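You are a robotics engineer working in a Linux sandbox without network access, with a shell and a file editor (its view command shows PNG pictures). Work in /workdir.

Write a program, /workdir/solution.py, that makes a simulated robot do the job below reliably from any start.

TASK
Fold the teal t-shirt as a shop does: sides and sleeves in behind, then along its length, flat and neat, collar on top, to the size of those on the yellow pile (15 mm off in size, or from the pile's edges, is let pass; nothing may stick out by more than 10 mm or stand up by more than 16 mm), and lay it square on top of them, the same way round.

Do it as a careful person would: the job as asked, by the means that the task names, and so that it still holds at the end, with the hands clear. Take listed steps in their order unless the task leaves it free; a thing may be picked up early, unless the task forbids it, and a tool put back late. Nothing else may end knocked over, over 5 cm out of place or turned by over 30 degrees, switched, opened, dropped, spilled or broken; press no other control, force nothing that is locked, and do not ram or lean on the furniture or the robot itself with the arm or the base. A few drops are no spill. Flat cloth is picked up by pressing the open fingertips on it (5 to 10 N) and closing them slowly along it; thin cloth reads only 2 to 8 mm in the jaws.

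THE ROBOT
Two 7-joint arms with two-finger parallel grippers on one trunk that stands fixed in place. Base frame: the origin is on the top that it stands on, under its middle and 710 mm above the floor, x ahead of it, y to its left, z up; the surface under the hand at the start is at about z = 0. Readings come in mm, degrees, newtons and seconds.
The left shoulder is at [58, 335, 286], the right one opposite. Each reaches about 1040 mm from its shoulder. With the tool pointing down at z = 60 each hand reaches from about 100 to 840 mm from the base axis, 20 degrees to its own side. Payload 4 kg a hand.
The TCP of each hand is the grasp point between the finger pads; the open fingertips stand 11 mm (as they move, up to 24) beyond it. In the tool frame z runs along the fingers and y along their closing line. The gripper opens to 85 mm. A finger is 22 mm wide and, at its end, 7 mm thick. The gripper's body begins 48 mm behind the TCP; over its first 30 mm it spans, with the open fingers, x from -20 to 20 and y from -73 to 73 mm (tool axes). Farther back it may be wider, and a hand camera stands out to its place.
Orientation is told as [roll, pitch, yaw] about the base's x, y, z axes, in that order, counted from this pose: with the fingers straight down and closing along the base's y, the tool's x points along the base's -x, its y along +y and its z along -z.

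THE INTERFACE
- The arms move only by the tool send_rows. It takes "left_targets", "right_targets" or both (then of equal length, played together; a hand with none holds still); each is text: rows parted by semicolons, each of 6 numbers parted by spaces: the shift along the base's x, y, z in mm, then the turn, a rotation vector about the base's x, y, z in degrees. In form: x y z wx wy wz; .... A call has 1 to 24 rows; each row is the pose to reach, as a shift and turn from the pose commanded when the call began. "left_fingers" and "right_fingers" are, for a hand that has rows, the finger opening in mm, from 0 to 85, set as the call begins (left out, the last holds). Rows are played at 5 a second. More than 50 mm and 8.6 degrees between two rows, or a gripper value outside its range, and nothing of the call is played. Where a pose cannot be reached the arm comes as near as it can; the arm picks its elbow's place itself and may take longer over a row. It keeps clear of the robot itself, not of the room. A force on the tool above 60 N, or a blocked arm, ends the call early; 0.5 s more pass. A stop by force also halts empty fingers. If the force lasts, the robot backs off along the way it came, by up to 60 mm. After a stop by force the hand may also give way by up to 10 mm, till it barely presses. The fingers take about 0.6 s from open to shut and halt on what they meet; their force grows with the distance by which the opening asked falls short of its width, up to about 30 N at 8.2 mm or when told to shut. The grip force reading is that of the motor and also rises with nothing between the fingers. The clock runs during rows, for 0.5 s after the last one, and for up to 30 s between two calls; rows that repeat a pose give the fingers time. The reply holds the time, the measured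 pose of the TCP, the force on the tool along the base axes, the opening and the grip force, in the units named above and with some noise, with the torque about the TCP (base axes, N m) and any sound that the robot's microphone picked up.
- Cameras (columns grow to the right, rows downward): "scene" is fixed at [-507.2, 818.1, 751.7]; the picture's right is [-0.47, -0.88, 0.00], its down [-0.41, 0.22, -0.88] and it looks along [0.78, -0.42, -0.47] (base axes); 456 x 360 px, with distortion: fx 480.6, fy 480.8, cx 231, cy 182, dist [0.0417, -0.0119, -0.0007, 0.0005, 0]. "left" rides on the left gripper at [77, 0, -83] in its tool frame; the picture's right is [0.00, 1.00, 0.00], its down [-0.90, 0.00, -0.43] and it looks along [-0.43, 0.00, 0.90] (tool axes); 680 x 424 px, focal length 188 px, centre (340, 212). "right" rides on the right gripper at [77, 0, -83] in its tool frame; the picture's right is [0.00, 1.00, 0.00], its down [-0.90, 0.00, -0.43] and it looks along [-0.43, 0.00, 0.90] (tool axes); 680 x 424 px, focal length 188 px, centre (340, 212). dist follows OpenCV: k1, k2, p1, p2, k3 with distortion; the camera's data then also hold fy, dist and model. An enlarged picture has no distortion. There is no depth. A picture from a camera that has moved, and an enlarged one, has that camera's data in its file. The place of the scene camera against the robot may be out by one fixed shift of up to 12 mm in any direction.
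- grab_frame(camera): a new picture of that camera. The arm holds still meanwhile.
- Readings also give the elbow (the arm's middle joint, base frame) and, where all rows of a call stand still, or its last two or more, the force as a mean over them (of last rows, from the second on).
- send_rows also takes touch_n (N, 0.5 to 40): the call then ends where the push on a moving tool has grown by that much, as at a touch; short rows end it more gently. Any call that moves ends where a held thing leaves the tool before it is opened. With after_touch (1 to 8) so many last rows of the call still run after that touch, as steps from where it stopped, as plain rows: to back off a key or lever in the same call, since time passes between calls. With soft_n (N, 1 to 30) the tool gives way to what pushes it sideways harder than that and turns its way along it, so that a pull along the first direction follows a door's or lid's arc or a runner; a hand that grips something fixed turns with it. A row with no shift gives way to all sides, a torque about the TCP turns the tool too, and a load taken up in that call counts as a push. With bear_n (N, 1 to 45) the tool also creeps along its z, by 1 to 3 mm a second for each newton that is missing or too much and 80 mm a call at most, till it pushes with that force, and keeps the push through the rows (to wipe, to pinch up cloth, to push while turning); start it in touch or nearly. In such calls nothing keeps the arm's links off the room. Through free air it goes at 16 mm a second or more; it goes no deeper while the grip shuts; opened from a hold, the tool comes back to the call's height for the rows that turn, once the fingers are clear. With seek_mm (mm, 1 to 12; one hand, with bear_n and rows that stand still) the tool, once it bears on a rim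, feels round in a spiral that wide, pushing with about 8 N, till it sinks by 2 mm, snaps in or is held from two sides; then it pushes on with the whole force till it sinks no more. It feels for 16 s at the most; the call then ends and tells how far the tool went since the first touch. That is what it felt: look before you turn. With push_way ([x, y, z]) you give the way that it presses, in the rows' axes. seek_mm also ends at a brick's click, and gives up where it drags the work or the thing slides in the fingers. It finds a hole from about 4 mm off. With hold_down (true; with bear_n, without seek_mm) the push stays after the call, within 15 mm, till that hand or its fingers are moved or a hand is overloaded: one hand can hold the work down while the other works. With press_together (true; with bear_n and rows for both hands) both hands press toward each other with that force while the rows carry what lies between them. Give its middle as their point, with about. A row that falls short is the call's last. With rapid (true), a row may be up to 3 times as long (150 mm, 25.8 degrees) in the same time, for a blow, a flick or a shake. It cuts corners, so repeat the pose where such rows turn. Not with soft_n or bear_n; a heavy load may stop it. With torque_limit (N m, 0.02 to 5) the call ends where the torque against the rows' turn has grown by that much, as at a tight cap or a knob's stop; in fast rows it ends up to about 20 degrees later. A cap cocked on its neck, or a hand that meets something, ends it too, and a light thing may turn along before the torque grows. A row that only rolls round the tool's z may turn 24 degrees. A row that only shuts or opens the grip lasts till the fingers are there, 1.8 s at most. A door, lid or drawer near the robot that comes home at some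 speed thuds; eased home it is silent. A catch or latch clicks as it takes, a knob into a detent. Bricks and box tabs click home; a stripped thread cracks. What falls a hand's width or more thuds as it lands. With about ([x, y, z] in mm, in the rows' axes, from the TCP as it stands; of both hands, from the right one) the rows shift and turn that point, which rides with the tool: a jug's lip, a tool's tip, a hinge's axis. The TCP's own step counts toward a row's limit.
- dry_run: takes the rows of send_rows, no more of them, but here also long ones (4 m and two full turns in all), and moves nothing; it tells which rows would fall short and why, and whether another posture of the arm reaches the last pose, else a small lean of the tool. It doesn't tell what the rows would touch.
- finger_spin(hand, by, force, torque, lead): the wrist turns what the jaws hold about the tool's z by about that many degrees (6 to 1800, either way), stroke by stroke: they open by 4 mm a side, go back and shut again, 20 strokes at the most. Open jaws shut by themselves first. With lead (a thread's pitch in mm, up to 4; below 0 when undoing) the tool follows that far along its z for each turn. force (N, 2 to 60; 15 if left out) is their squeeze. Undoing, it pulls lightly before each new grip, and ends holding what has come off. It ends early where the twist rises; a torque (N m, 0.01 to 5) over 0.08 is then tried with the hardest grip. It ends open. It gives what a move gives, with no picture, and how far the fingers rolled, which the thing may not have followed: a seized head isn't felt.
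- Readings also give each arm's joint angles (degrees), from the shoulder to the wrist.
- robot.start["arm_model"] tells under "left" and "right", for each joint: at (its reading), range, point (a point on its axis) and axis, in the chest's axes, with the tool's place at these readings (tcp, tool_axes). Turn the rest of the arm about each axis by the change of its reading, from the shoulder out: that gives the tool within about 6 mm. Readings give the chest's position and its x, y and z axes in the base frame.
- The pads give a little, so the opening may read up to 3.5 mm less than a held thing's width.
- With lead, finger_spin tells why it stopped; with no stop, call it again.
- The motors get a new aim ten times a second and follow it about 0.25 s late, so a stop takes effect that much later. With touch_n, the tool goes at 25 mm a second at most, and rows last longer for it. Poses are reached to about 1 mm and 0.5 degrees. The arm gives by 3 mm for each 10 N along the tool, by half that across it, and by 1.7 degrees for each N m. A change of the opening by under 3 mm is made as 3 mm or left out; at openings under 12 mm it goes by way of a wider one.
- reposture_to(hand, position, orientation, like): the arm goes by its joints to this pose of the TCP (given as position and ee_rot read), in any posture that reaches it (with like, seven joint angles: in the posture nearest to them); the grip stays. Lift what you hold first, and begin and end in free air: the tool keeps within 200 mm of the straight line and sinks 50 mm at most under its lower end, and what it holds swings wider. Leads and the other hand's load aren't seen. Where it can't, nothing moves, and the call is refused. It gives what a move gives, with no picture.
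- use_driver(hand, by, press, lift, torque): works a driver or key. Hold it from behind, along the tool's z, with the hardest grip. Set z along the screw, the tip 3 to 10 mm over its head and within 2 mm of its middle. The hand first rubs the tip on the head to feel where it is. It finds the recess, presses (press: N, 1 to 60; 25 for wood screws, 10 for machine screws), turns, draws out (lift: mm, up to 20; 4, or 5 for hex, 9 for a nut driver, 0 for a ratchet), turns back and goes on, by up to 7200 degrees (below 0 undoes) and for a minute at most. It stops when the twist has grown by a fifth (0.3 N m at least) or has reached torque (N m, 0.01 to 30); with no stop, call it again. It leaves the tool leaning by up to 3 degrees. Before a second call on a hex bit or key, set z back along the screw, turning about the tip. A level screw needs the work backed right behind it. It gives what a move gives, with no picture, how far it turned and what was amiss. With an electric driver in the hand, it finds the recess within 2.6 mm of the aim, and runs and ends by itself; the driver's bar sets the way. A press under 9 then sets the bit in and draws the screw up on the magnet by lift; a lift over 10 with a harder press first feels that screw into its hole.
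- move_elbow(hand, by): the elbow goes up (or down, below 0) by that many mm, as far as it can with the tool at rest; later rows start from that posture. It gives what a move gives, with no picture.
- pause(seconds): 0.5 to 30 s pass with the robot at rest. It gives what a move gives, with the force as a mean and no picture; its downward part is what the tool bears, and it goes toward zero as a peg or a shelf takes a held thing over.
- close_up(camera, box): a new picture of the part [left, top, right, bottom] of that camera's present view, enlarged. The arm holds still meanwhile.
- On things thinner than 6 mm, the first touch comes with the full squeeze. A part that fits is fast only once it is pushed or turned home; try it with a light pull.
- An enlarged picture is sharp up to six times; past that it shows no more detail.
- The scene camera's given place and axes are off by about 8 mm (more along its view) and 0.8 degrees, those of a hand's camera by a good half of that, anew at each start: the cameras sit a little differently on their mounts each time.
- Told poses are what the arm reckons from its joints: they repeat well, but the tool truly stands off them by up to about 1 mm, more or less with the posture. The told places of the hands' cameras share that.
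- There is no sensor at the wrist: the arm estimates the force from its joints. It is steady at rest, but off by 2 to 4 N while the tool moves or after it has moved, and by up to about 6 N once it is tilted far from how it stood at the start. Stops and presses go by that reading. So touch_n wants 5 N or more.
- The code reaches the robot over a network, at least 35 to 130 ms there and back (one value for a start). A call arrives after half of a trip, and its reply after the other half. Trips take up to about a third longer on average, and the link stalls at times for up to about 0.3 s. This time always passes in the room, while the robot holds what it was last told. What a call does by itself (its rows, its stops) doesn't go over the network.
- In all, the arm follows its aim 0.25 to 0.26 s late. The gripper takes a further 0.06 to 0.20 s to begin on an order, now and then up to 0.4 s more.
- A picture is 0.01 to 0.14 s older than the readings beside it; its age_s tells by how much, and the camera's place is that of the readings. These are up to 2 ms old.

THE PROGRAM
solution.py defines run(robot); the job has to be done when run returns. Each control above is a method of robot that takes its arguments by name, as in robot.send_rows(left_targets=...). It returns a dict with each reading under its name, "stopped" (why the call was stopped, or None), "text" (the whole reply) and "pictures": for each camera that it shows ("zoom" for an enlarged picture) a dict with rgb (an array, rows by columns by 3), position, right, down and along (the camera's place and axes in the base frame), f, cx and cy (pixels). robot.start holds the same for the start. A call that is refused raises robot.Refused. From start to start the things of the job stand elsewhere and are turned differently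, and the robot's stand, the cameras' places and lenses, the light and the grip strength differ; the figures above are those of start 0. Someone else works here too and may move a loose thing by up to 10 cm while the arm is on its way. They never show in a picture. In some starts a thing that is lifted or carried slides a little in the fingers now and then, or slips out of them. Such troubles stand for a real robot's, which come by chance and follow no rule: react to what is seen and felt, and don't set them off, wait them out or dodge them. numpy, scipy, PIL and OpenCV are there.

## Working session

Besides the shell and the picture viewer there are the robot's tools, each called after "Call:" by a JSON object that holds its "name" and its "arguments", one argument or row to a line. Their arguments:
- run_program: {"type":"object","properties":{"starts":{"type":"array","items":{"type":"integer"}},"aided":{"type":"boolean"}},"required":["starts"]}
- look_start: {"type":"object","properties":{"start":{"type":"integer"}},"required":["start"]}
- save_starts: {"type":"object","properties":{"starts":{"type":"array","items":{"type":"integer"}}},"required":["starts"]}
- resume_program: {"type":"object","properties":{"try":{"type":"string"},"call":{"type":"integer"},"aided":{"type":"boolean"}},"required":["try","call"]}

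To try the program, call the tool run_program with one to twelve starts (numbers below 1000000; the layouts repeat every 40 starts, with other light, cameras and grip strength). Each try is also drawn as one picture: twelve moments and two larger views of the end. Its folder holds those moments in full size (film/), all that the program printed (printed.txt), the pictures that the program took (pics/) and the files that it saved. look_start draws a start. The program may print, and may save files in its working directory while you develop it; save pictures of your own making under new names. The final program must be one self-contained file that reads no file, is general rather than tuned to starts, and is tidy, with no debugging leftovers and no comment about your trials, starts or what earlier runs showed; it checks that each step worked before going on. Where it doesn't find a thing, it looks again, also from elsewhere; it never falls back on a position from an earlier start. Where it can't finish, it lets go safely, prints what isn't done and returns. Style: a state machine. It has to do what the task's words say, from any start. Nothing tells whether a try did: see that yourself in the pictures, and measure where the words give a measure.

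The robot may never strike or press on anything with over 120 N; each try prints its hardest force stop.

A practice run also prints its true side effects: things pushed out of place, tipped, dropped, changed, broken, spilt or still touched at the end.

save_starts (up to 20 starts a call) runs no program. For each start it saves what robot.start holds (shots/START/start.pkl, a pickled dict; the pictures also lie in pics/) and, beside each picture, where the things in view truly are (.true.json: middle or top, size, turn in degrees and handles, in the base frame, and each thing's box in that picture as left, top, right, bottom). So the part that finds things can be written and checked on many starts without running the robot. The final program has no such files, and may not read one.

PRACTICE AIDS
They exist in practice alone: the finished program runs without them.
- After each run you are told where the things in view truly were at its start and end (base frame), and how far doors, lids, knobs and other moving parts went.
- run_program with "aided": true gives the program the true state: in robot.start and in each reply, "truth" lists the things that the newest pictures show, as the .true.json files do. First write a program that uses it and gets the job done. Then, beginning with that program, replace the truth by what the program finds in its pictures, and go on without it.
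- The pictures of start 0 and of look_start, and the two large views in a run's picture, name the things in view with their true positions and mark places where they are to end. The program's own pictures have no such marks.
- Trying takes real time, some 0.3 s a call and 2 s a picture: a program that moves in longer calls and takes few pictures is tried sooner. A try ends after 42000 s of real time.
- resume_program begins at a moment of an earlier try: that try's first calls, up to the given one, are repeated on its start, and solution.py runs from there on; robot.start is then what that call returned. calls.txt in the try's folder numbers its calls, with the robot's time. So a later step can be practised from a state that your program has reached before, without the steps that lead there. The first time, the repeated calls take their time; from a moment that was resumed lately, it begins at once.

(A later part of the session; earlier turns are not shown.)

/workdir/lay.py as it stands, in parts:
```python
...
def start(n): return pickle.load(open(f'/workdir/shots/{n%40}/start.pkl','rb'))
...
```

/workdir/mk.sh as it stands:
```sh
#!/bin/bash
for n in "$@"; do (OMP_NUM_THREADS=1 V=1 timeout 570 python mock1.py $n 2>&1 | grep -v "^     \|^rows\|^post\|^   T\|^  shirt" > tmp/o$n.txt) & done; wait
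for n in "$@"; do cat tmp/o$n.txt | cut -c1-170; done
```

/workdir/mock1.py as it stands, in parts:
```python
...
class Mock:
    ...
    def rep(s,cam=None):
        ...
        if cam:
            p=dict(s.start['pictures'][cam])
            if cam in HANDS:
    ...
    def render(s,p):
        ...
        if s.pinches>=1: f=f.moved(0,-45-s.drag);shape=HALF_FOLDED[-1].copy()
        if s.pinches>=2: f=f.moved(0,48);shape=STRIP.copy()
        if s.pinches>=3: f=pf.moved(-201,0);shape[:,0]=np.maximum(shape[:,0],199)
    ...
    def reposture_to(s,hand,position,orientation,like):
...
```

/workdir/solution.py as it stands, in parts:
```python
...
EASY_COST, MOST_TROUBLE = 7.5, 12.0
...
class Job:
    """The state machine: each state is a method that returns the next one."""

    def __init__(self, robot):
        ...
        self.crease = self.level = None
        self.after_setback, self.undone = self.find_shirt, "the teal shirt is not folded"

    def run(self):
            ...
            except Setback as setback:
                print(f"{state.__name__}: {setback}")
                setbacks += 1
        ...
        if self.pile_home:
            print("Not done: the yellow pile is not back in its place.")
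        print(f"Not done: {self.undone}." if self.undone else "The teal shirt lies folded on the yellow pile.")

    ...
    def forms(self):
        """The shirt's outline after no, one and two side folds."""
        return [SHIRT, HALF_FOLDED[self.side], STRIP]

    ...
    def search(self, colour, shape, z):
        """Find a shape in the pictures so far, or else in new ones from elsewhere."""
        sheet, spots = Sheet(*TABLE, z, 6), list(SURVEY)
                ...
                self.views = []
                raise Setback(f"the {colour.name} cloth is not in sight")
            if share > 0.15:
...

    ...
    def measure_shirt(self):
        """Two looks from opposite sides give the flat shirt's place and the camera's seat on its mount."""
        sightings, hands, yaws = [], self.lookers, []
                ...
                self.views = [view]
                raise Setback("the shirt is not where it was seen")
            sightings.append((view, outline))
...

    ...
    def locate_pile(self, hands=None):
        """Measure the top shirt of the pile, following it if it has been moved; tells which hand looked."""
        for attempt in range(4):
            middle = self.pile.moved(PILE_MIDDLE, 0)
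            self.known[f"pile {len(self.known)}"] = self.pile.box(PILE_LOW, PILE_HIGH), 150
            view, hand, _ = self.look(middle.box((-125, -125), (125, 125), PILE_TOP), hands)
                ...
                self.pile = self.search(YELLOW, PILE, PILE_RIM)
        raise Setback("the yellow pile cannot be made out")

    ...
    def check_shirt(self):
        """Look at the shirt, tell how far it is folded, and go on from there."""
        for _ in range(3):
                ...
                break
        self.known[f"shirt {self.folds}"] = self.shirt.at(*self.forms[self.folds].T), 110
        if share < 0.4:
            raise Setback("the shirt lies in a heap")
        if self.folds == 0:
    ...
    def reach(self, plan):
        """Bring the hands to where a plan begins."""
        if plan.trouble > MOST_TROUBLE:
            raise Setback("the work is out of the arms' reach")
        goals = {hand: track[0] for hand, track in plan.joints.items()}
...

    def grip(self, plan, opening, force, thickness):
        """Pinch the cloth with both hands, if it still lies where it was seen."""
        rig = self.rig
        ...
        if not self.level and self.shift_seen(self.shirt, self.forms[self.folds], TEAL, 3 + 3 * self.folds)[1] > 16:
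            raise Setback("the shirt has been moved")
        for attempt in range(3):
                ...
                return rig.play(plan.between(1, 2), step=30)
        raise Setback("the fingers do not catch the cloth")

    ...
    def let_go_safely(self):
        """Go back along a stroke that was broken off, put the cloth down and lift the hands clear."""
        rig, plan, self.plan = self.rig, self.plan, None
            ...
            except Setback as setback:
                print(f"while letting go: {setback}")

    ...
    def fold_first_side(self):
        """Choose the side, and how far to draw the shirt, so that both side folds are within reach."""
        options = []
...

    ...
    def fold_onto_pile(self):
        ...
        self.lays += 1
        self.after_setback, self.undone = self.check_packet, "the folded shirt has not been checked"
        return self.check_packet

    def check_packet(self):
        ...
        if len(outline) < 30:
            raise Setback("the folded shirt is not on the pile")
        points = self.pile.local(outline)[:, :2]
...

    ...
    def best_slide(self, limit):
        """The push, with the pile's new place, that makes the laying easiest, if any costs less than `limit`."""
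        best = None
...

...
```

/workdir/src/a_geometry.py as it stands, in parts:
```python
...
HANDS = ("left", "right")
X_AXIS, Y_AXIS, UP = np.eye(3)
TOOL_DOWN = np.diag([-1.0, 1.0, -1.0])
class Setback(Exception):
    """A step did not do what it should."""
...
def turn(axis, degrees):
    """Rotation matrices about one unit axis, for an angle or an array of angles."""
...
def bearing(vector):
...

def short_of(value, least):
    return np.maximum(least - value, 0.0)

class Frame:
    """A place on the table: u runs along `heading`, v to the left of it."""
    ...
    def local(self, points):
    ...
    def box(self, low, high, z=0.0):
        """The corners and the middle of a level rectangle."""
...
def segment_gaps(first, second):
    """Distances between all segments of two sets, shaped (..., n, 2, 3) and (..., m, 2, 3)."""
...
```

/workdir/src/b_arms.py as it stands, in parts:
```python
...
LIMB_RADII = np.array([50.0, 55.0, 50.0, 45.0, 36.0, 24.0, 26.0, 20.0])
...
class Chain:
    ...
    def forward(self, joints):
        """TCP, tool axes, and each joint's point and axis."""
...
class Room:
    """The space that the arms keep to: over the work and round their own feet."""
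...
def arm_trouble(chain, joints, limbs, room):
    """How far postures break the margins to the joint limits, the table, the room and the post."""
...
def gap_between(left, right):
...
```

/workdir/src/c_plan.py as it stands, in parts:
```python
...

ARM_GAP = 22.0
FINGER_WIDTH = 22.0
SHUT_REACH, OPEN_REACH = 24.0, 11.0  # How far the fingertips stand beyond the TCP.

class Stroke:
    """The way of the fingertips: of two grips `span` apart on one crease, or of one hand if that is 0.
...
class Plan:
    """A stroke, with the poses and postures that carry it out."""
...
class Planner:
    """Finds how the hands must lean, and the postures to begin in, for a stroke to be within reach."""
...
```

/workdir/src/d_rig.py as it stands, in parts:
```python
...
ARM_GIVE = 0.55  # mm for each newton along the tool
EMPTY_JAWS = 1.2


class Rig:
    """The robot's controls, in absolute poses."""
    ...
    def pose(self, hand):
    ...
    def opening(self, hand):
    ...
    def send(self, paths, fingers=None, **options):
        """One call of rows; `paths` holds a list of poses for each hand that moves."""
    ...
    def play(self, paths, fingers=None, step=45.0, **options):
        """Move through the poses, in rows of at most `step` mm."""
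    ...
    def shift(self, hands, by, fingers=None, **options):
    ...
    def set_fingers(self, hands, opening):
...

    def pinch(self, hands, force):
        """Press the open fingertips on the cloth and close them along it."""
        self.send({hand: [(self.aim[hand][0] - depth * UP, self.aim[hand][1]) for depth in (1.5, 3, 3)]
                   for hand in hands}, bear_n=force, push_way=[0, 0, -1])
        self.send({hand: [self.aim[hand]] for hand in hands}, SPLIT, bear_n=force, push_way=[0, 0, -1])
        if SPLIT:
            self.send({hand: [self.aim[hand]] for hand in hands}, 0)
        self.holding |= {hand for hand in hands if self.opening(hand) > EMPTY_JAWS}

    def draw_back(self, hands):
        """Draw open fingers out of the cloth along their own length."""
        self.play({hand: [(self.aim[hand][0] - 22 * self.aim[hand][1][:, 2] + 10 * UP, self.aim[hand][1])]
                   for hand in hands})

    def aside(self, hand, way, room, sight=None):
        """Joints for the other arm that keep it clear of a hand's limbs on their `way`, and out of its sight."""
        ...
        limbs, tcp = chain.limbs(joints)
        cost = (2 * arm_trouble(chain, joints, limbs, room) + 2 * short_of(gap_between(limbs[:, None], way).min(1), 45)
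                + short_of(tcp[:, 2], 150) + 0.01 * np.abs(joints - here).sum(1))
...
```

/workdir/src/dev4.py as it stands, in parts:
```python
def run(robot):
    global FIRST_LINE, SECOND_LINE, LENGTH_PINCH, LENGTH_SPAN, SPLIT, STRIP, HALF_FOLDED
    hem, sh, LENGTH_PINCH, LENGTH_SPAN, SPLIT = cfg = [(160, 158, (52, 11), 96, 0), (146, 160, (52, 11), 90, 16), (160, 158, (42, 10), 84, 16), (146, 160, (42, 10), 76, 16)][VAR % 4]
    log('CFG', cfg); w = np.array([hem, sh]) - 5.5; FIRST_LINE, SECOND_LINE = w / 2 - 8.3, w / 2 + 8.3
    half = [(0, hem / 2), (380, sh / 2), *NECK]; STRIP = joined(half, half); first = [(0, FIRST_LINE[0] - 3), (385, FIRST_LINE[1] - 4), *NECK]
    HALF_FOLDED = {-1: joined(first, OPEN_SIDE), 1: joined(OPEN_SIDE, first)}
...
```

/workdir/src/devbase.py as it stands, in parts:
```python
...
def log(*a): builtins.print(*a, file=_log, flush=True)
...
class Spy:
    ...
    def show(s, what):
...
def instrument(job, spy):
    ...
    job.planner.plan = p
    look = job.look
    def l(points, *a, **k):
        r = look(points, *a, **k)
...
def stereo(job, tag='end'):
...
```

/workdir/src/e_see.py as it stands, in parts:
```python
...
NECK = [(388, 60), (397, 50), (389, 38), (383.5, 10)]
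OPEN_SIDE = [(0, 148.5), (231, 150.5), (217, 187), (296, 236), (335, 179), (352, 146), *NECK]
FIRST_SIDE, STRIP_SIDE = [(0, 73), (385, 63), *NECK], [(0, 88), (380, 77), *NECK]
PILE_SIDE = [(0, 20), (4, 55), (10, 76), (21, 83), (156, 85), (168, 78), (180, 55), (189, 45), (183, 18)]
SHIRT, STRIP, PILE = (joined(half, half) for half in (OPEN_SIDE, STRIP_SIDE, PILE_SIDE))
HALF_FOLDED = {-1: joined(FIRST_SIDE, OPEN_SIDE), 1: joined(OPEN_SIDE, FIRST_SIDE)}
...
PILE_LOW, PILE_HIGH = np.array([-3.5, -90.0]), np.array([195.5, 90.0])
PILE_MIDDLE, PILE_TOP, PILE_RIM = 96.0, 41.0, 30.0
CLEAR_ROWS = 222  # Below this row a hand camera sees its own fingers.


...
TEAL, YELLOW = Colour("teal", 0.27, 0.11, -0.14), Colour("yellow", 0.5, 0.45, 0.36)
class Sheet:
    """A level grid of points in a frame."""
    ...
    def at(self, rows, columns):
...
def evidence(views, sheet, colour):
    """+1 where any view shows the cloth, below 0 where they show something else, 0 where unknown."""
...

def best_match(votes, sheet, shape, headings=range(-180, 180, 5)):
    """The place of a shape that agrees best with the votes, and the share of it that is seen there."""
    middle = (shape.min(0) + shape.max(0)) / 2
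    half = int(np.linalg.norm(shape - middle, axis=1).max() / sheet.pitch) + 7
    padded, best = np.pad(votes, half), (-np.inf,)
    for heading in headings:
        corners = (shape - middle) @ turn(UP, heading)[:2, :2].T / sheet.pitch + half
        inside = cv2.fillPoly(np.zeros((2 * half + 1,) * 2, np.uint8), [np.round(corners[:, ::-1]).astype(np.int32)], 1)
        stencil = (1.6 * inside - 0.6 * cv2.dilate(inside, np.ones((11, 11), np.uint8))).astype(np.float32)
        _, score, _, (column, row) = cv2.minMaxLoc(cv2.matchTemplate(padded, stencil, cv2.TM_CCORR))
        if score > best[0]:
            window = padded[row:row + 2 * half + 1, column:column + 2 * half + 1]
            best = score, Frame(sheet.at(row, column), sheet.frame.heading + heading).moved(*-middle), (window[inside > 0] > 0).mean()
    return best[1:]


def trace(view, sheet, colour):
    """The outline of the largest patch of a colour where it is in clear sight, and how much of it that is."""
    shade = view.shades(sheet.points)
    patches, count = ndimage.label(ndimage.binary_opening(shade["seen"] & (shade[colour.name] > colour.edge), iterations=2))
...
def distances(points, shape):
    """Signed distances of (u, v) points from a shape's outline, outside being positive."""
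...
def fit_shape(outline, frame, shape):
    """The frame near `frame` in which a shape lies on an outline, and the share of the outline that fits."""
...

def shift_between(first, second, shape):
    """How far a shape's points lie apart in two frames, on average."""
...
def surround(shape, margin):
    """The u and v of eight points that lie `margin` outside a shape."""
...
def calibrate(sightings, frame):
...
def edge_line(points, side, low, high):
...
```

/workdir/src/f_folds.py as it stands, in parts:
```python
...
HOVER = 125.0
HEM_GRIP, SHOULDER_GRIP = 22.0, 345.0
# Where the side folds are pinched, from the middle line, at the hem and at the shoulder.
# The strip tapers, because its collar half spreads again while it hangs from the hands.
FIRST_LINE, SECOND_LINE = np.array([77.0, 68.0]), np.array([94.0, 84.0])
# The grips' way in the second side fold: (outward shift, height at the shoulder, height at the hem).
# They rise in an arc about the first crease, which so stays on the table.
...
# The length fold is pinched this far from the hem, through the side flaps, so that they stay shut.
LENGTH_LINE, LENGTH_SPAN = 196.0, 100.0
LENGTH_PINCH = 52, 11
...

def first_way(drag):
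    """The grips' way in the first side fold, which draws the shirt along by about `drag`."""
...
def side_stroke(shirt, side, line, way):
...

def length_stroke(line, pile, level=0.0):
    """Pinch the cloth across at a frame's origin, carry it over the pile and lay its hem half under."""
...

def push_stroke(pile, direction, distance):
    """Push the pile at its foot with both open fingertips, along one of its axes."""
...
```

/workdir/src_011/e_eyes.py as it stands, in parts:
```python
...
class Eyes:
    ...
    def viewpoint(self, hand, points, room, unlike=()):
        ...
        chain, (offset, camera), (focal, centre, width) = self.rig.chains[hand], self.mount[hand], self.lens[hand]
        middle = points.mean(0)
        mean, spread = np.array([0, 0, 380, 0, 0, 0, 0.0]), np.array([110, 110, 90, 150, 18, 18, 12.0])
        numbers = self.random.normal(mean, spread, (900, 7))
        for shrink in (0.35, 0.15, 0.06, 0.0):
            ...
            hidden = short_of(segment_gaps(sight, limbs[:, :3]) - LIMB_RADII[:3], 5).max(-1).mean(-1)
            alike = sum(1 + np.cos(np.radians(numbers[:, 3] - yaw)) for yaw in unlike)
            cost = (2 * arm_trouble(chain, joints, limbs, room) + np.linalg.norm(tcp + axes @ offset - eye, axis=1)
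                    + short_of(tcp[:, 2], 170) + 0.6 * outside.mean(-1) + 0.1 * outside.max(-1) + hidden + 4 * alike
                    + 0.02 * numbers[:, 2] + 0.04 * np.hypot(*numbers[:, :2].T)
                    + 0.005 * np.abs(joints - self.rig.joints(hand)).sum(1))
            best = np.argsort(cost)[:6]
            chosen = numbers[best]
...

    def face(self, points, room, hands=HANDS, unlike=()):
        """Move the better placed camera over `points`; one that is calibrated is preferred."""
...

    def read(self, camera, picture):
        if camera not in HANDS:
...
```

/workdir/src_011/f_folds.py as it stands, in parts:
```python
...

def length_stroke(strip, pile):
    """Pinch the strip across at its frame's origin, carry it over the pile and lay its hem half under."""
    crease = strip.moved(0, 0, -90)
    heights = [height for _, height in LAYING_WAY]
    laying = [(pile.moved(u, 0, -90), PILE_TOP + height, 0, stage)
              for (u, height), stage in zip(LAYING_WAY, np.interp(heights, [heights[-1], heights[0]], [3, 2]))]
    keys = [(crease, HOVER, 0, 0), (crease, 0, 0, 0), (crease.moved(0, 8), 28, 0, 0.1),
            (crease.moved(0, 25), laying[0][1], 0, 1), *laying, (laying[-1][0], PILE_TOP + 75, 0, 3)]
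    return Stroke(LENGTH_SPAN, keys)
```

```bash
cd /workdir && cp -r src src_016 && python - <<'EOF'
import re
def sub(path, old, new, count=1):
    s=open(path).read(); assert old in s, (path, old[:60]); open(path,'w').write(s.replace(old,new,count))
def between(path, a, b, new):
    s=open(path).read(); i=s.index(a); j=s.index(b,i) if b else len(s); open(path,'w').write(s[:i]+new+s[j:])

P='src/d_rig.py'
between(P,'    def pinch(self','    def draw_back','''    def pinch(self, hands, force):
        """Press the open fingertips on the cloth and close them along it."""
        press = dict(bear_n=force, push_way=[0, 0, -1])
        self.send({hand: [(self.aim[hand][0] - depth * UP, self.aim[hand][1]) for depth in (1.5, 3, 3)]
                   for hand in hands}, **press)
        try:
            self.send({hand: [self.aim[hand]] for hand in hands}, 0, **press)
        except Setback:
            self.set_fingers(hands, 0)
        self.holding |= {hand for hand in hands if self.opening(hand) > EMPTY_JAWS}

''')
between(P,'    def aside(self',None,'''    def postures_near(self, hand, joints, room, count):
        """`joints` and random postures like it, with their limbs and how badly each is placed."""
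        swing, rise, fold, twist = self.random.uniform([-130, -10, -15, -60], [130, 50, 60, 60], (count, 4)).T
        change = np.column_stack([swing, -rise, 0 * rise, fold, 0 * rise, rise - fold, twist])
        postures = joints + np.vstack([np.zeros(7), change])
        limbs, tcp = self.chains[hand].limbs(postures)
        trouble = 2 * arm_trouble(self.chains[hand], postures, limbs, room) + short_of(tcp[:, 2], 150)
        return postures, limbs, trouble

    def aside(self, hand, way, room, sight=None):
        """Joints for the other arm that keep it clear of a hand's limbs on their `way`, and out of its sight."""
        other = other_hand(hand)
        postures, limbs, cost = self.postures_near(other, self.joints(other), room, 500)
        cost += 2 * short_of(gap_between(limbs[:, None], way).min(1), 45)
        cost += 0.01 * np.abs(postures - postures[0]).sum(1)
        if sight is not None:
            cost += 0.5 * short_of(segment_gaps(sight, limbs[:, 1:]) - LIMB_RADII[1:], 25).max((-1, -2))
        return {other: postures[np.argmin(cost)]}

    def stops(self, hand, goal, room, extra):
        """Postures that an arm may pass through on its way to `goal`, with `extra` random ones near each end."""
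        here = self.joints(hand)
        stops = [here, goal, (here + goal) / 2]
        for end in (here, goal):
            stops += [end + [swing, -rise, 0, fold, 0, rise - fold, 0] for swing, rise, fold in LIFTS]
            postures, _, trouble = self.postures_near(hand, end, room, 10 * extra)
            stops += list(postures[1:][np.argsort(trouble[1:], kind="stable")[:extra]])
        return np.array(stops)

    def leg_troubles(self, hand, stops, room):
        """Trouble of each joint move between a hand's stops, for each stop of the other arm."""
        chain, nodes, other = self.chains[hand], stops[hand], other_hand(hand)
        share = np.linspace(0, 1, 13)[:, None]
        joints = nodes[:, None, None] * (1 - share) + nodes[None, :, None] * share
        limbs, tcp = chain.limbs(joints)
        stray = np.linalg.norm(tcp - tcp[:, :, :1] * (1 - share) - tcp[:, :, -1:] * share, axis=-1)
        floor = min(140, tcp[0, 0, 0, 2] - 3, tcp[1, 1, 0, 2] - 3)
        trouble = arm_trouble(chain, joints, limbs, room) + short_of(150, stray) + short_of(tcp[..., 2], floor)
        gaps = np.array([gap_between(limbs, still) for still in self.chains[other].limbs(stops[other])[0]])
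        return (trouble + short_of(gaps, ARM_GAP))[..., 1:].max(-1)

    def route_through(self, stops, room):
        """The cheapest order of one-armed moves from each arm's first stop to its second, and its worst trouble."""
        size = len(stops["left"])
        trouble, cost = np.zeros((2,) + (size,) * 4)
        for hand in HANDS:
            legs = self.leg_troubles(hand, stops, room)
            lengths = 10 + np.abs(stops[hand][:, None] - stops[hand]).max(-1) / 20
            for still in range(size):
                place = np.s_[:, still, :, still] if hand == "left" else np.s_[still, :, still, :]
                trouble[place], cost[place] = legs[still], lengths + 4 * legs[still]
        _, before = csgraph.dijkstra(cost.reshape(size ** 2, -1), indices=0, return_predecessors=True)
        node = tuple(int(np.abs(stops[hand][1] - stops[hand][0]).max() > 0.01) for hand in HANDS)
        moves, worst = [], 0.0
        while node != (0, 0):
            last = divmod(int(before[node[0] * size + node[1]]), size)
            moved = int(node[0] == last[0])
            moves.insert(0, (HANDS[moved], stops[HANDS[moved]][node[moved]]))
            node, worst = last, max(worst, trouble[last + node])
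        return moves, worst

    def route(self, goals, room, tries=(0, 4, 4, 4)):
        """Moves that bring empty hands to the joint angles in `goals`, and the worst trouble on the way."""
        routes = []
        for extra in tries:
            stops = {hand: self.stops(hand, goals.get(hand, self.joints(hand)), room, extra) for hand in HANDS}
            routes.append(self.route_through(stops, room))
            if routes[-1][1] < SLIGHT_TROUBLE:
                break
        return min(routes, key=lambda route: route[1])

    def travel(self, moves, trouble):
        if trouble > MOST_TROUBLE:
            raise Setback("the arms find no clear way")
        for hand, joints in moves:
            position, axes, _, _ = self.chains[hand].forward(joints)
            orientation = Rotation.from_matrix(axes @ TOOL_DOWN).as_euler("xyz", degrees=True)
            try:
                self.reading = self.robot.reposture_to(hand=hand, position=position.tolist(),
                                                       orientation=orientation.tolist(), like=joints.tolist())
            except self.robot.Refused:
                way = self.chains[hand].forward(np.linspace(self.joints(hand), joints, 13)[1:])
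                self.play({hand: list(zip(*way[:2]))})
                continue
            self.aim[hand] = self.pose(hand) if self.reading["stopped"] else (position, axes)
            if self.reading["stopped"]:
                raise Setback(self.reading["stopped"])
''')
sub(P,'EMPTY_JAWS = 1.2\n','''EMPTY_JAWS = 1.2
# Ways to lift an arm clear: its swing, the upper arm's rise and the elbow's bend, in degrees.
LIFTS = [(0, 14, 0), (0, 26, 18), (22, 16, 10), (-22, 16, 10), (45, 22, 18), (-45, 22, 18)]
''')
sub('src/a_geometry.py','''def short_of(value''','''def other_hand(hand):
    return HANDS[hand == "left"]


def short_of(value''')
sub('src/c_plan.py','ARM_GAP = 22.0\n','ARM_GAP = 22.0\nSLIGHT_TROUBLE, MOST_TROUBLE = 5.0, 18.0  # How far, in mm, a move may eat into its margins.\n')

P='src/e_eyes.py'
sub(P,'''        middle = points.mean(0)
''','''        middle = points.mean(0)
        column = self.rig.chains[other_hand(hand)].foot + np.array([[0 * UP, 550 * UP]])
''')
sub(P,'''            alike = sum(''','''            crowded = short_of((segment_gaps(column, limbs) - LIMB_RADII).min((-1, -2)), 150)
            alike = sum(''')
between(P,'            cost = (2 * arm_trouble','            best = np','''            cost = (2 * arm_trouble(chain, joints, limbs, room) + np.linalg.norm(tcp + axes @ offset - eye, axis=1)
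                    + short_of(tcp[:, 2], 170) + 0.6 * outside.mean(-1) + 0.1 * outside.max(-1) + hidden
                    + 0.3 * crowded + 4 * alike + 0.02 * numbers[:, 2] + 0.04 * np.hypot(*numbers[:, :2].T)
                    + 0.005 * np.abs(joints - self.rig.joints(hand)).sum(1))
''')
between(P,'    def face(self','    def read(self','''    def face(self, points, room, hands, unlike, favour):
        """Move the better placed camera over `points`; a calibrated one may cost `favour` more."""
        options = []
        for tries in ((0,), (0, 4), (4, 4)):
            views = [self.viewpoint(hand, points, room, unlike) for hand in hands]
            for view in views:
                view["cost"] += favour * (view["hand"] not in self.corrections)
            for view in sorted(views, key=lambda view: view["cost"]):
                goals = self.rig.aside(view["hand"], view["limbs"][None], room, view["sight"])
                moves, trouble = self.rig.route({view["hand"]: view["joints"], **goals}, room, tries)
                options.append((view["cost"] + 6 * trouble, view, moves, trouble))
                if trouble < SLIGHT_TROUBLE:
                    break
            _, view, moves, trouble = min(options, key=lambda option: option[0])
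            if options[-1][-1] < SLIGHT_TROUBLE and view["hand"] in self.corrections or trouble < 1:
                break
        self.rig.travel(moves, trouble)
        return view["hand"], view["yaw"]

''')

P='src/e_see.py'
sub(P,'FIRST_SIDE, STRIP_SIDE = [(0, 73), (385, 63), *NECK], [(0, 88), (380, 77), *NECK]','FIRST_SIDE, STRIP_SIDE = [(0, 68), (385, 63), *NECK], [(0, 77), (380, 78), *NECK]')
between(P,'def best_match','def trace','''def best_match(votes, sheet, shape, headings=range(-180, 180, 5)):
    """The place of a shape that agrees best with the votes, the share of it seen there, and their overlap."""
    middle = (shape.min(0) + shape.max(0)) / 2
    half = int(np.linalg.norm(shape - middle, axis=1).max() / sheet.pitch) + 7
    size, padded, best = 2 * half + 1, np.pad(votes, half), (-np.inf,)
    for heading in headings:
        corners = np.round((shape - middle) @ turn(UP, heading)[:2, :2].T / sheet.pitch + half).astype(np.int32)
        inside = cv2.fillPoly(np.zeros((size, size), np.uint8), [corners[:, ::-1].copy()], 1)
        stencil = (1.6 * inside - 0.6 * cv2.dilate(inside, np.ones((11, 11), np.uint8))).astype(np.float32)
        _, score, _, (column, row) = cv2.minMaxLoc(cv2.matchTemplate(padded, stencil, cv2.TM_CCORR))
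        if score > best[0]:
            covered = padded[row:row + size, column:column + size][inside > 0]
            frame = Frame(sheet.at(row, column), sheet.frame.heading + heading).moved(*-middle)
            overlap = (covered > 0).sum() / max(1, (votes > 0).sum() + (covered < 0).sum())
            best = score, frame, (covered > 0).mean(), overlap
    return best[1:]


''')

P='src/f_folds.py'
between(P,'# Where the side folds','# The grips\' way in the second','''# Where the side folds are pinched, from the middle line, at the hem and at the shoulder.
# The strip is narrower than the pile, because it spreads again while it hangs from the hands.
FIRST_LINE, SECOND_LINE = np.array([74.0, 69.5]), np.array([82.5, 86.0])
''')
between(P,'LENGTH_LINE, LENGTH_SPAN','def first_way','''LENGTH_LINE, LENGTH_SPAN = 199.0, 94.0
# The jaws' opening and the push for a pinch, and how thick the cloth lies there.
SIDE_PINCH, LENGTH_PINCH = (30, 7, 5), (52, 10, 9)
# The grips' way over the pile: (distance from its crease edge, height). It begins beyond the
# collar edge, so that both halves are drawn up over that edge and come to lie taut.
LAYING_WAY = [(252, 215), (248, 165), (205, 135), (150, 103), (92, 62), (31, 16), (20, 9)]


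''')
EOF
cat > src/g_job.py <<'EOF'


# ---------------------------------------------------------------- the job

TABLE = Frame((0, 0), 0), (-450, -750), (1000, 1000)
# Spots of the table to look at for a thing that the first pictures do not show.
SURVEY = [(400, 0), (330, 420), (330, -420), (120, 600), (120, -600), (-60, 170), (-60, -170), (650, 250),
          (650, -250)]
MOST_SETBACKS = 8
EASY_COST = 7.5
EDGE_TOLERANCE = 15.0


class Job:
    """The state machine: each state is a method that returns the next one."""

    def __init__(self, robot):
        self.rig = Rig(robot)
        self.eyes, self.planner = Eyes(self.rig), Planner(self.rig.chains)
        self.views = [self.eyes.read(*item) for item in robot.start["pictures"].items()]
        self.known = {"hands": ([self.rig.pose(hand)[0] for hand in HANDS], 110)}
        self.shirt = self.pile = self.pile_home = self.plan = self.slide = self.doubted = None
        self.lookers, self.side, self.folds, self.laid = HANDS, 1, 0, False
        self.after_setback, self.undone = self.find_shirt, "the teal shirt is not folded"

    def run(self):
        state, setbacks = self.find_shirt, 0
        while state:
            try:
                state = state()
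            except Setback as setback:
                print(f"{state.__name__}: {setback}")
                setbacks += 1
                self.let_go_safely()
                if setbacks < MOST_SETBACKS:
                    state = self.after_setback
                else:
                    state = self.return_pile if setbacks < MOST_SETBACKS + 2 else None
        if self.pile_home:
            print("Not done: the yellow pile is not back in its place.")
        print(f"Not done: {self.undone}." if self.undone else "The teal shirt lies folded on the yellow pile.")

    @property
    def room(self):
        return Room(self.rig.chains, self.known.values())

    @property
    def forms(self):
        """The shirt's outline after no, one and two side folds."""
        return [SHIRT, HALF_FOLDED[self.side], STRIP]

    # ---- finding things

    def look(self, points, hands=HANDS, unlike=(), favour=40):
        hand, yaw = self.eyes.face(points, self.room, hands, unlike, favour)
        self.views.append(self.eyes.take(hand))
        return self.views[-1], hand, yaw

    def search(self, colour, shape, z):
        """Find a shape in the pictures so far, or else in new ones from elsewhere."""
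        sheet, spots = Sheet(*TABLE, z, 6), list(SURVEY)
        while True:
            frame, share, _ = best_match(evidence(self.views, sheet, colour), sheet, shape)
            if share > 0.6:
                return frame
            if not spots:
                self.views = []
                raise Setback(f"the {colour.name} cloth is not in sight")
            if share > 0.15:
                spots.sort(key=lambda spot: np.linalg.norm(frame.origin[:2] - spot))
            self.look(Frame(spots.pop(0), 0).box((-130, -130), (130, 130), z), favour=8)

    def find_shirt(self):
        self.shirt = self.search(TEAL, SHIRT, 3)
        self.known["shirt"] = self.shirt.at(*SHIRT.T), 120
        return self.measure_shirt

    def measure_shirt(self):
        """Two looks from opposite sides give the flat shirt's place and the camera's seat on its mount."""
        sightings, hands, yaws = [], self.lookers, []
        for _ in range(2):
            view, hand, yaw = self.look(self.shirt.at(*surround(SHIRT, 15), 3), hands, yaws)
            outline, _ = trace(view, Sheet(self.shirt, (-130, -370), (530, 370), 3, 1.5), TEAL)
            shirt, share = fit_shape(outline, self.shirt, SHIRT)
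            if share < 0.45 or (sightings and shift_between(shirt, self.shirt, SHIRT) > 35):
                self.views = [view]
                raise Setback("the shirt is not where it was seen")
            sightings.append((view, outline))
            self.shirt, hands, yaws = shirt, [hand], [yaw]
        self.eyes.corrections[hand], self.shirt = calibrate(sightings, self.shirt)
        self.known["shirt"] = self.shirt.at(*SHIRT.T), 130
        return self.find_pile

    def find_pile(self):
        """Place the pile; the camera that sees it best is calibrated while the shirt still lies flat."""
        self.pile = self.pile or self.search(YELLOW, PILE, PILE_RIM)
        hand = self.locate_pile(favour=8)
        if hand not in self.eyes.corrections:
            self.lookers = [hand]
            return self.measure_shirt
        self.after_setback = self.check_shirt
        return self.fold_first_side

    def locate_pile(self, favour=40):
        """Measure the top shirt of the pile, following it if it has been moved; tells which hand looked."""
        for attempt in range(4):
            middle = self.pile.moved(PILE_MIDDLE, 0)
            self.known[f"pile {len(self.known)}"] = self.pile.box(PILE_LOW, PILE_HIGH), 150
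            view, hand, _ = self.look(middle.box((-125, -125), (125, 125), PILE_TOP), favour=favour)
            outline, seen = trace(view, Sheet(middle, (-260, -260), (260, 260), PILE_RIM, 1.5), YELLOW)
            if len(outline) > 30:
                self.pile, share = fit_pile(outline, middle.heading)
                if share > 0.7 and seen > 0.7 and np.linalg.norm(middle.local(self.pile.at(PILE_MIDDLE, 0))) < 30:
                    return hand
            if attempt or len(outline) <= 30:
                self.views = [view]
                self.pile = self.search(YELLOW, PILE, PILE_RIM)
        raise Setback("the yellow pile cannot be made out")

    def new_place(self, frame, shape, colour, z):
        """Where a shape has been moved to, as both hands see it from where they are; None if it lies at `frame`."""
        sheet, parts = Sheet(frame, shape.min(0) - 130, shape.max(0) + 130, z, 2), []
        for view in map(self.eyes.take, HANDS):
            points, _ = trace(view, sheet, colour)
            parts.append(points[np.linalg.norm(points - view.eye, axis=1) < 2 * (view.eye[2] - z)])
        outline = np.vstack(parts)
        if len(outline) < 50:
            return None
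        found, _ = fit_shape(outline, frame, shape)
        before, after = (np.mean(np.abs(distances(place.local(outline), shape)) > 14) for place in (frame, found))
        moved = before > 0.5 or (before - after > 0.14 and shift_between(found, frame, shape) > 18)
        return found if moved else None

    def check_shirt(self):
        """Look at the shirt, tell how far it is folded, and go on from there."""
        yaws = []
        for _ in range(3):
            view, _, yaw = self.look(self.shirt.at(*surround(self.forms[self.folds], 35), 8), unlike=yaws)
            outline, seen = trace(view, Sheet(self.shirt, (-200, -420), (600, 420), 3 + 3 * self.folds, 1.5), TEAL)
            if len(outline) < 30:
                self.views = [view]
                self.shirt = self.search(TEAL, self.forms[self.folds], 6)
                continue
            sheet = Sheet(self.shirt, (-200, -420), (600, 420), 6, 5)
            votes = evidence([view], sheet, TEAL)
            matches = [best_match(votes, sheet, form, range(-40, 41, 4)) for form in self.forms]
            self.folds = int(np.argmax([overlap for _, _, overlap in matches]))
            frame, _, overlap = matches[self.folds]
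            self.shirt, _ = fit_shape(outline, frame, self.forms[self.folds])
            self.known[f"shirt {self.folds}"] = self.shirt.at(*self.forms[self.folds].T), 110
            if seen > 0.85:
                break
            yaws.append(yaw)
        if seen < 0.5:
            raise Setback("the shirt cannot be made out")
        if overlap < 0.7:
            raise Setback("the shirt lies in a heap")
        if self.folds == 0:
            return self.fold_first_side
        if self.folds == 1:
            open_half = outline[self.side * self.shirt.local(outline)[:, 1] < 20]
            self.shirt, _ = fit_shape(open_half, self.shirt, SHIRT)
            return self.fold_second_side
        offset, slope = np.mean([edge_line(self.shirt.local(outline), side, 20, 350) for side in (-1, 1)], 0)
        strip = self.shirt.moved(0, offset, bearing((1, slope)))
        self.shirt = strip.moved(strip.local(outline)[:, 0].max() - STRIP_LENGTH, 0)
        return self.measure_pile

    def measure_pile(self):
        self.locate_pile()
        return self.fold_onto_pile

    # ---- handling the cloth

    def reach(self, plan):
        """Bring the hands to where a plan begins."""
        if plan.trouble > MOST_TROUBLE:
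            raise Setback("the work is out of the arms' reach")
        goals = {hand: track[0] for hand, track in plan.joints.items()}
        if len(goals) == 1:
            (hand, track), = plan.joints.items()
            goals.update(self.rig.aside(hand, self.rig.chains[hand].limbs(track)[0], self.room))
        self.rig.travel(*self.rig.route(goals, self.room))
        self.plan = plan

    def grip(self, plan, opening, force, thickness):
        """Pinch the cloth with both hands, if it still lies where it was seen."""
        rig, shape = self.rig, self.forms[self.folds]
        self.reach(plan)
        down = {hand: poses[-1] for hand, poses in plan.between(0, 1).items()}
        rig.play({hand: [(position + 50 * UP, axes)] for hand, (position, axes) in down.items()}, opening)
        seen_twice = self.doubted and shift_between(self.doubted, self.shirt, shape) < 10
        if not seen_twice and self.new_place(self.shirt, shape, TEAL, 3 + 3 * self.folds):
            self.doubted = self.shirt
            raise Setback("the shirt has been moved")
        for attempt in range(3):
            empty = [hand for hand in HANDS if hand not in rig.holding]
            if attempt:
                rig.shift(empty, 12 * UP, opening)
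                rig.set_fingers(empty, opening + 8 * attempt)
            rig.play({hand: [(down[hand][0] + thickness * UP, down[hand][1])] for hand in empty})
            rig.pinch(empty, min(force + 2 * attempt, 10))
            if len(rig.holding) == 2:
                return rig.play(plan.between(1, 2), step=30)
        raise Setback("the fingers do not catch the cloth")

    def let_go(self, opening):
        self.rig.set_fingers(self.plan.poses, opening)
        self.rig.draw_back(self.plan.poses)
        self.rig.play({hand: poses[-1:] for hand, poses in self.plan.poses.items()})
        self.plan = None

    def let_go_safely(self):
        """Go back along a stroke that was broken off, put the cloth down and lift the hands clear."""
        rig, plan, self.plan = self.rig, self.plan, None
        if not plan:
            return
        hands, lifted = list(plan.poses), plan.stroke.key_rows[2]
        row = int(np.argmin(sum(np.linalg.norm([pose[0] - rig.aim[hand][0] for pose in poses], axis=1)
                                for hand, poses in plan.poses.items())))
        back = {hand: poses[lifted:row][::-1] for hand, poses in plan.poses.items()}
        steps = [lambda: rig.play(back, step=30)] if rig.holding and row > lifted else []
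        steps += [lambda: rig.set_fingers(hands, 40), lambda: rig.draw_back(hands),
                  lambda: rig.shift(hands, UP * max(20, 170 - min(rig.aim[hand][0][2] for hand in hands)))]
        for step in steps:
            try:
                step()
            except Setback as setback:
                print(f"while letting go: {setback}")

    # ---- folding

    def fold_side(self, plan):
        self.grip(plan, *SIDE_PINCH)
        self.rig.play(plan.between(2, -2), step=30)
        self.let_go(24)
        self.folds += 1

    def fold_first_side(self):
        """Choose the side, and how far to draw the shirt, so that both side folds are within reach."""
        options = []
        away = -int(np.sign(self.shirt.local(self.pile.origin)[1]))
        for side, drag in ((away, 37), (away, 100), (away, 150), (-away, 37)):
            after = self.shirt.moved(0, side * (drag + 8))
            plans = [self.planner.plan(stroke, self.room) for stroke in (
                side_stroke(self.shirt, side, FIRST_LINE, first_way(drag)),
                side_stroke(after, -side, SECOND_LINE, SECOND_WAY))]
            options.append((plans[0].cost + plans[1].cost + drag / 60, side, after, plans[0]))
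            if min(option[0] for option in options) < 2.5 + drag / 60:
                break
        _, self.side, after, plan = min(options, key=lambda option: option[0])
        self.fold_side(plan)
        self.shirt = after
        return self.check_shirt

    def fold_second_side(self):
        self.fold_side(self.planner.plan(side_stroke(self.shirt, -self.side, SECOND_LINE, SECOND_WAY), self.room))
        self.shirt = self.shirt.moved(0, -self.side * 52)
        return self.check_shirt

    def fold_onto_pile(self):
        """Lift the strip at the length fold, carry it over the pile and lay it down there."""
        plan = self.planner.plan(length_stroke(self.shirt, self.pile), self.room)
        if plan.cost > EASY_COST and not self.pile_home:
            self.slide = self.best_slide(plan.cost - 2)
            if self.slide:
                return self.slide_pile
        self.grip(plan, *LENGTH_PINCH)
        self.rig.play(plan.between(2, 4), step=30)
        pile = self.new_place(self.pile, PILE, YELLOW, PILE_RIM)
        if pile:
            self.pile, stroke = pile, length_stroke(self.shirt, pile)
            self.plan = plan = Plan(self.planner, stroke, plan.style, plan.numbers, self.room)
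            self.rig.play({hand: poses[-1:] for hand, poses in plan.between(3, 4).items()}, step=15)
        self.rig.play(plan.between(4, -2), step=30)
        self.laid, self.after_setback = True, self.check_packet
        self.undone = "the folded shirt has not been checked"
        self.let_go(30)
        return self.check_packet

    def check_packet(self):
        """Measure the folded shirt's edges against the pile's."""
        yaws = []
        for _ in range(3):
            view, _, yaw = self.look(self.pile.box(PILE_LOW - 28, PILE_HIGH + 28, PACKET_TOP), unlike=yaws)
            outline, seen = trace(view, Sheet(self.pile, (-150, -250), (350, 250), PACKET_TOP, 1), TEAL)
            if seen > 0.6:
                break
            yaws.append(yaw)
        if len(outline) < 30:
            self.undone = "the folded shirt is not on the pile"
            return self.return_pile
        points = self.pile.local(outline)[:, :2]
        error = np.abs([PILE_LOW - points.min(0), points.max(0) - PILE_HIGH]).max()
        self.undone = None if error < EDGE_TOLERANCE else f"the folded shirt is {error:.0f} mm off the pile's edges"
        return self.return_pile

    # ---- bringing the pile within reach of both hands

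    def push(self, plan):
        self.reach(plan)
        self.rig.set_fingers(plan.poses, 85)
        self.rig.play(plan.between(0, 2), step=25, touch_n=25)
        self.rig.play(plan.between(2, -1))
        self.plan = None

    def best_slide(self, limit):
        """The push, with the pile's new place, that makes the laying easiest, if any costs less than `limit`."""
        best = None
        for direction, distance in itertools.product((0, 90, 180, 270), (90, 150)):
            pile = pushed(self.pile, direction, distance)
            if not is_free(pile, self.shirt, self.room):
                continue
            plans = [self.planner.plan(stroke, self.room) for stroke in (
                push_stroke(self.pile, direction, distance), length_stroke(self.shirt, pile),
                push_stroke(pile, (direction + 180) % 360, distance))]
            cost = sum(plan.cost for plan in plans)
            if cost < limit:
                best, limit = (plans[0], pile), cost
        return best

    def slide_pile(self):
        plan, pile = self.slide
        self.pile_home = self.pile
        self.push(plan)
        self.pile = pile
        return self.measure_pile

    def return_pile(self):
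        if not self.pile_home:
            return None
        way = self.pile.local(self.pile_home.at(PILE_MIDDLE, 0)) - (PILE_MIDDLE, 0, 0)
        direction, distance = int(round(bearing(way) / 90)) % 4 * 90, np.abs(way).max()
        self.push(self.planner.plan(push_stroke(self.pile, direction, distance), self.room))
        self.pile, self.pile_home = pushed(self.pile, direction, distance), None
        return self.check_packet if self.laid else None


def run(robot):
    Job(robot).run()
EOF
python - <<'EOF'
def sub(path, old, new, count=1):
    s=open(path).read(); assert old in s, (path, old[:60]); open(path,'w').write(s.replace(old,new,count))
def between(path, a, b, new):
    s=open(path).read(); i=s.index(a); j=s.index(b,i) if b else len(s); open(path,'w').write(s[:i]+new+s[j:])
P='/workdir/src/e_see.py'
sub(P,'PILE_MIDDLE, PILE_TOP, PILE_RIM = 96.0, 41.0, 30.0\n','PILE_MIDDLE, PILE_TOP, PILE_RIM = 96.0, 41.0, 30.0\nSTRIP_LENGTH, PACKET_TOP = 395.0, PILE_TOP + 13\n')
sub(P,'def shift_between','''def fit_pile(outline, heading):
    """The frame of the pile's top shirt, whichever way round it lies, and the share of the outline that fits."""
    middle = Frame((outline.min(0) + outline.max(0)) / 2, heading)
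    fits = [fit_shape(outline, middle.moved(0, 0, by).moved(-PILE_MIDDLE, 0), PILE) for by in range(0, 360, 45)]
    return min(fits, key=lambda fit: np.minimum(np.abs(distances(fit[0].local(outline), PILE)), 12).mean())


def shift_between''')
between('/workdir/src/f_folds.py','def length_stroke','def push_stroke','''def length_stroke(strip, pile):
    """Pinch the strip across its middle, carry it over the pile and lay its hem half under."""
    crease = strip.moved(LENGTH_LINE, 0, -90)
    heights = [height for _, height in LAYING_WAY]
    stages = np.interp(heights, [heights[-1], heights[0]], [3, 2])
    laying = [(pile.moved(u, 0, -90), PILE_TOP + height, 0, stage) for (u, height), stage in zip(LAYING_WAY, stages)]
    keys = [(crease, HOVER, 0, 0), (crease, 0, 0, 0), (crease.moved(0, 8), 28, 0, 0.1),
            (crease.moved(0, 25), laying[0][1], 0, 1), *laying, (laying[-1][0], PILE_TOP + 90, 0, 3)]
    return Stroke(LENGTH_SPAN, keys, swing=4)


''')
P='/workdir/src/devbase.py'
sub(P,"    look = job.look\n","""    def watch(name, show, owner=None):
        f = getattr(owner, name) if owner else globals()[name]
        def g(*a, **k):
            r = f(*a, **k); m = show(a, r)
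            if m is not None: log('  ' + name, m)
            return r
        setattr(owner, name, g) if owner else globals().__setitem__(name, g)
    watch('best_match', lambda a, r: 'share %.2f overlap %.2f' % r[1:]); watch('fit_pile', lambda a, r: '%.2f' % r[1])
    watch('edge_line', lambda a, r: (a[1], (r @ [[1, 1], [22, 345]]).round(1).tolist()))
    watch('new_place', lambda a, r: (a[2].name, r and round(shift_between(r, a[0], a[1]), 1)), job)
    watch('route', lambda a, r: 'n %d trouble %.1f' % (len(r[0]), r[1]) if r[1] > 1 else None, job.rig)
    def tr(a, r):
        if spy.tag == 'check_packet' and len(r[0]):
            p = job.pile.local(r[0])[:, :2]; return 'seen %.2f packet %s' % (r[1], np.r_[PILE_LOW - p.min(0), p.max(0) - PILE_HIGH].round().astype(int).tolist())
        if not spy.tag.startswith('fold'): return 'seen %.2f' % r[1]
    watch('trace', tr)
    look = job.look
""")
open('/workdir/src/dev4.py','w').write('''def run(robot):
    spy = Spy(robot); job = Job(spy); instrument(job, spy)
    job.run()
    if job.laid and not os.environ.get('V'): stereo(job)
''')
EOF
./build.sh g_job.py devbase.py dev4.py && sed -i 's/f.moved(0,48);shape=STRIP/f.moved(0,48);shape=STRIP/' mock1.py && time ./mk.sh 27 14
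```

```text
STATE find_shirt
  best_match share 0.96 overlap 0.95
STATE measure_shirt
  trace seen 1.00
  trace seen 1.00
STATE find_pile
  best_match share 0.97 overlap 0.82
  trace seen 1.00
  fit_pile 1.00
STATE fold_first_side
plan fold_first_side trouble 0.0 cost 0.1 {'left': (1, 0), 'right': (-1, 1)} [-7, -1, 0, -1, -1, 0, 0, 1, 0, 7, 5, -1, -1, -2]
plan fold_first_side trouble 0.0 cost 0.0 {'left': (-1, 0), 'right': (1, 1)} [-5, 1, 0, 0, 0, 1, 0, -1, 0, 1, -1, -3, 0, 0]
  new_place ('teal', None)
shut t=33.6 real 17 
STATE check_shirt
  trace seen 1.00
  best_match share 0.66 overlap 0.80
  best_match share 0.95 overlap 0.97
  best_match share 0.97 overlap 0.69
STATE fold_second_side
plan fold_second_side trouble 0.0 cost 0.0 {'left': (-1, 1), 'right': (1, 1)} [-5, 0, 0, 1, 0, 2, 0, -1, 0, 0, 0, -3, 1, 0]
  new_place ('teal', None)
shut t=65.8 real 25 
STATE check_shirt
  trace seen 1.00
  best_match share 0.46 overlap 0.62
  best_match share 0.67 overlap 0.68
  best_match share 0.97 overlap 0.97
  edge_line (-1, [-76.7, -77.6])
  edge_line (1, [76.6, 77.7])
STATE measure_pile
  trace seen 1.00
  fit_pile 1.00
STATE fold_onto_pile
plan fold_onto_pile trouble 0.0 cost 2.5 {'left': (-1, 0), 'right': (1, 1)} [-9, -2, -1, 1, 0, 1, 4, 25, 7, 3, 21, -3, 7, -2]
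  new_place ('teal', None)
shut t=107.4 real 37 
  new_place ('yellow', None)
STATE check_packet
  trace seen 1.00 packet [0, -12, 0, -11]
STATE return_pile
The teal shirt lies folded on the yellow pile.
27 cpu 38 t 130 repostures 18 bad 0 []
STATE find_shirt
  best_match share 0.94 overlap 0.96
STATE measure_shirt
  trace seen 1.00
  trace seen 1.00
STATE find_pile
  best_match share 1.00 overlap 0.79
  trace seen 1.00
  fit_pile 1.00
STATE fold_first_side
plan fold_first_side trouble 0.0 cost 0.2 {'left': (1, 0), 'right': (-1, 1)} [-11, -1, 0, -2, -3, 0, -1, 2, 0, 9, 7, 0, 3, 2]
plan fold_first_side trouble 0.0 cost 0.2 {'left': (-1, 1), 'right': (1, 0)} [-15, 2, 0, 1, -1, 2, -1, -5, 0, 0, 0, -3, 0, 0]
  new_place ('teal', None)
shut t=28.6 real 15 
STATE check_shirt
  trace seen 1.00
  best_match share 0.66 overlap 0.72
  best_match share 0.95 overlap 0.97
  best_match share 0.97 overlap 0.69
STATE fold_second_side
plan fold_second_side trouble 0.0 cost 0.2 {'left': (-1, 1), 'right': (1, 1)} [-16, 3, 0, 0, -1, 1, 0, -4, 0, -1, 2, -4, 0, -1]
  new_place ('teal', None)
shut t=60.8 real 23 
STATE check_shirt
  trace seen 1.00
  best_match share 0.47 overlap 0.54
  best_match share 0.67 overlap 0.71
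  best_match share 0.97 overlap 0.98
  edge_line (-1, [-76.5, -77.7])
  edge_line (1, [76.4, 77.6])
STATE measure_pile
  trace seen 1.00
  fit_pile 1.00
STATE fold_onto_pile
plan fold_onto_pile trouble 0.0 cost 2.3 {'left': (-1, 0), 'right': (1, 1)} [-9, -2, 0, -4, -1, 1, -1, 24, 4, 1, 24, -2, 6, -4]
  new_place ('teal', None)
shut t=97.4 real 34 
  new_place ('yellow', None)
STATE check_packet
  trace seen 1.00 packet [0, -11, 0, -11]
STATE return_pile
The teal shirt lies folded on the yellow pile.
14 cpu 36 t 120 repostures 16 bad 0 []
real	0m38.936s
user	1m10.808s
sys	0m3.633s
```

```bash
cd /workdir && cat > mall.sh <<'EOF'
#!/bin/bash
printf '%s\n' "$@" | xargs -P2 -I{} sh -c 'OMP_NUM_THREADS=1 V=1 timeout 900 python mock1.py {} 2>&1 | grep -v "^     \|^rows\|^post\|^   T\|^  shirt" > tmp/o{}.txt'
EOF
cat > msum.py <<'EOF'
import sys,re
for n in sys.argv[1:]:
    L=open('tmp/o%s.txt'%n).read().split('\n');c={}
    for l in L:
        m=re.match(r'plan (\w+) trouble (\S+) cost (\S+)',l)
        if m: c.setdefault(m[1],[]).append(m[3])
    print(n,'|',*c.get('fold_first_side',[]),'|',*c.get('fold_second_side',[]),'|',*[c.get('fold_onto_pile',['-'])[k] for k in (0,-1)],'slide'*any('slide_pile' in l for l in L),*[l.split()[-1] for l in L if l.startswith('  route') and float(l.split()[-1])>4],[l[:70] for l in L if l.startswith(('SETB','Not','Trace'))] or '',re.sub(r'^\d+ | repostures|bad 0 \[\]','',L[-2])[:110])
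EOF
chmod +x mall.sh; timeout 575 ./mall.sh $(seq 0 21); python msum.py $(seq 0 21)
```

```text
0 | 0.2 0.2 | 0.2 | 5.4 5.4   cpu 41 t 125 17 
1 | 0.0 0.0 | 0.0 | 1.7 1.7   cpu 37 t 135 19 
2 | 0.5 0.5 | 0.5 | 3.6 3.6   cpu 41 t 120 16 
3 | 0.8 0.7 | 0.7 | 6.7 6.7   cpu 42 t 130 18 
4 | 0.7 0.6 | 0.6 | 6.4 6.4   cpu 50 t 130 18 
5 | 0.0 0.0 | 0.0 | 3.1 3.1   cpu 33 t 130 18 
6 | 0.9 0.7 | 0.7 | 47.3 3.6 slide  cpu 132 t 172 24 
7 | 1.1 25.3 0.6 0.6 | 0.7 | 9.3 4.1 slide  cpu 161 t 165 23 
8 | 0.0 0.0 | 0.0 | 2.1 2.1   cpu 40 t 130 18 
9 | | | - -  41.3 37.2 40.2 33.7 42.1 35.6 41.3 36.0 42.1 39.8 40.4 33.7 42.7 37.8 43.5 35.0 35.9 42.8 39.9 34.8 41.2 36.6 41.9 37.7 40.2 37.6 36.4 42.5 42.5 40.7 41.6 39.9 42.0 38.1 41.9 36.4 42.6 33.5 40.3 34.0 40.0 37.9 37.1 43.0 41.3 36.5 42.1 34.1 ['SETBACK measure_shirt the arms find no clear way', 'SETBACK measure_shirt the arms find no clear way', 'SETBACK measure_shirt the arms find no clear way', 'SETBACK measure_shirt the arms find no clear way', 'SETBACK measure_shirt the arms find no clear way', 'SETBACK measure_shirt the arms find no clear way', 'SETBACK measure_shirt the arms find no clear way', 'SETBACK measure_shirt the arms find no clear way', 'Not done: the teal shirt is not folded.'] cpu 194 t 0 0 
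10 | 0.0 0.0 | 0.0 | 1.3 1.3   cpu 34 t 141 20 
11 | 0.0 0.1 | 0.1 | 1.3 1.3  33.0 23.3 31.0 25.2 25.9 31.0 32.8 23.9 29.4 19.4 29.2 23.3 34.2 23.4 33.4 22.2 29.8 19.2 32.9 22.5 22.5 31.7 25.8 33.1 36.7 28.3 34.1 22.3 31.2 23.2 34.1 22.4 22.7 29.2 29.6 17.7 ['SETBACK measure_shirt the arms find no clear way', 'SETBACK measure_shirt the arms find no clear way', 'SETBACK measure_shirt the arms find no clear way', 'SETBACK measure_shirt the arms find no clear way', 'SETBACK measure_shirt the arms find no clear way'] cpu 194 t 146 21 
12 | 1.6 0.1 | 0.1 | 1.4 1.4   cpu 43 t 125 17 
13 | 0.1 0.0 | 0.0 | 5.4 5.4   cpu 42 t 130 18 
14 | 0.2 0.2 | 0.2 | 2.3 2.3   cpu 45 t 120 16 Traceback (most recent call last):
  File "/workdir/msum.py", line 7, in <module>
    print(n,'|',*c.get('fold_first_side',[]),'|',*c.get('fold_second_side',[]),'|',*[c.get('fold_onto_pile',['-'])[k] for k in (0,-1)],'slide'*any('slide_pile' in l for l in L),*[l.split()[-1] for l in L if l.startswith('  route') and float(l.split()[-1])>4],[l[:70] for l in L if l.startswith(('SETB','Not','Trace'))] or '',re.sub(r'^\d+ | repostures|bad 0 \[\]','',L[-2])[:110])
                                                                                                                                                                                                                                                                                                                                                                               ~^^^^
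IndexError: list index out of range
```

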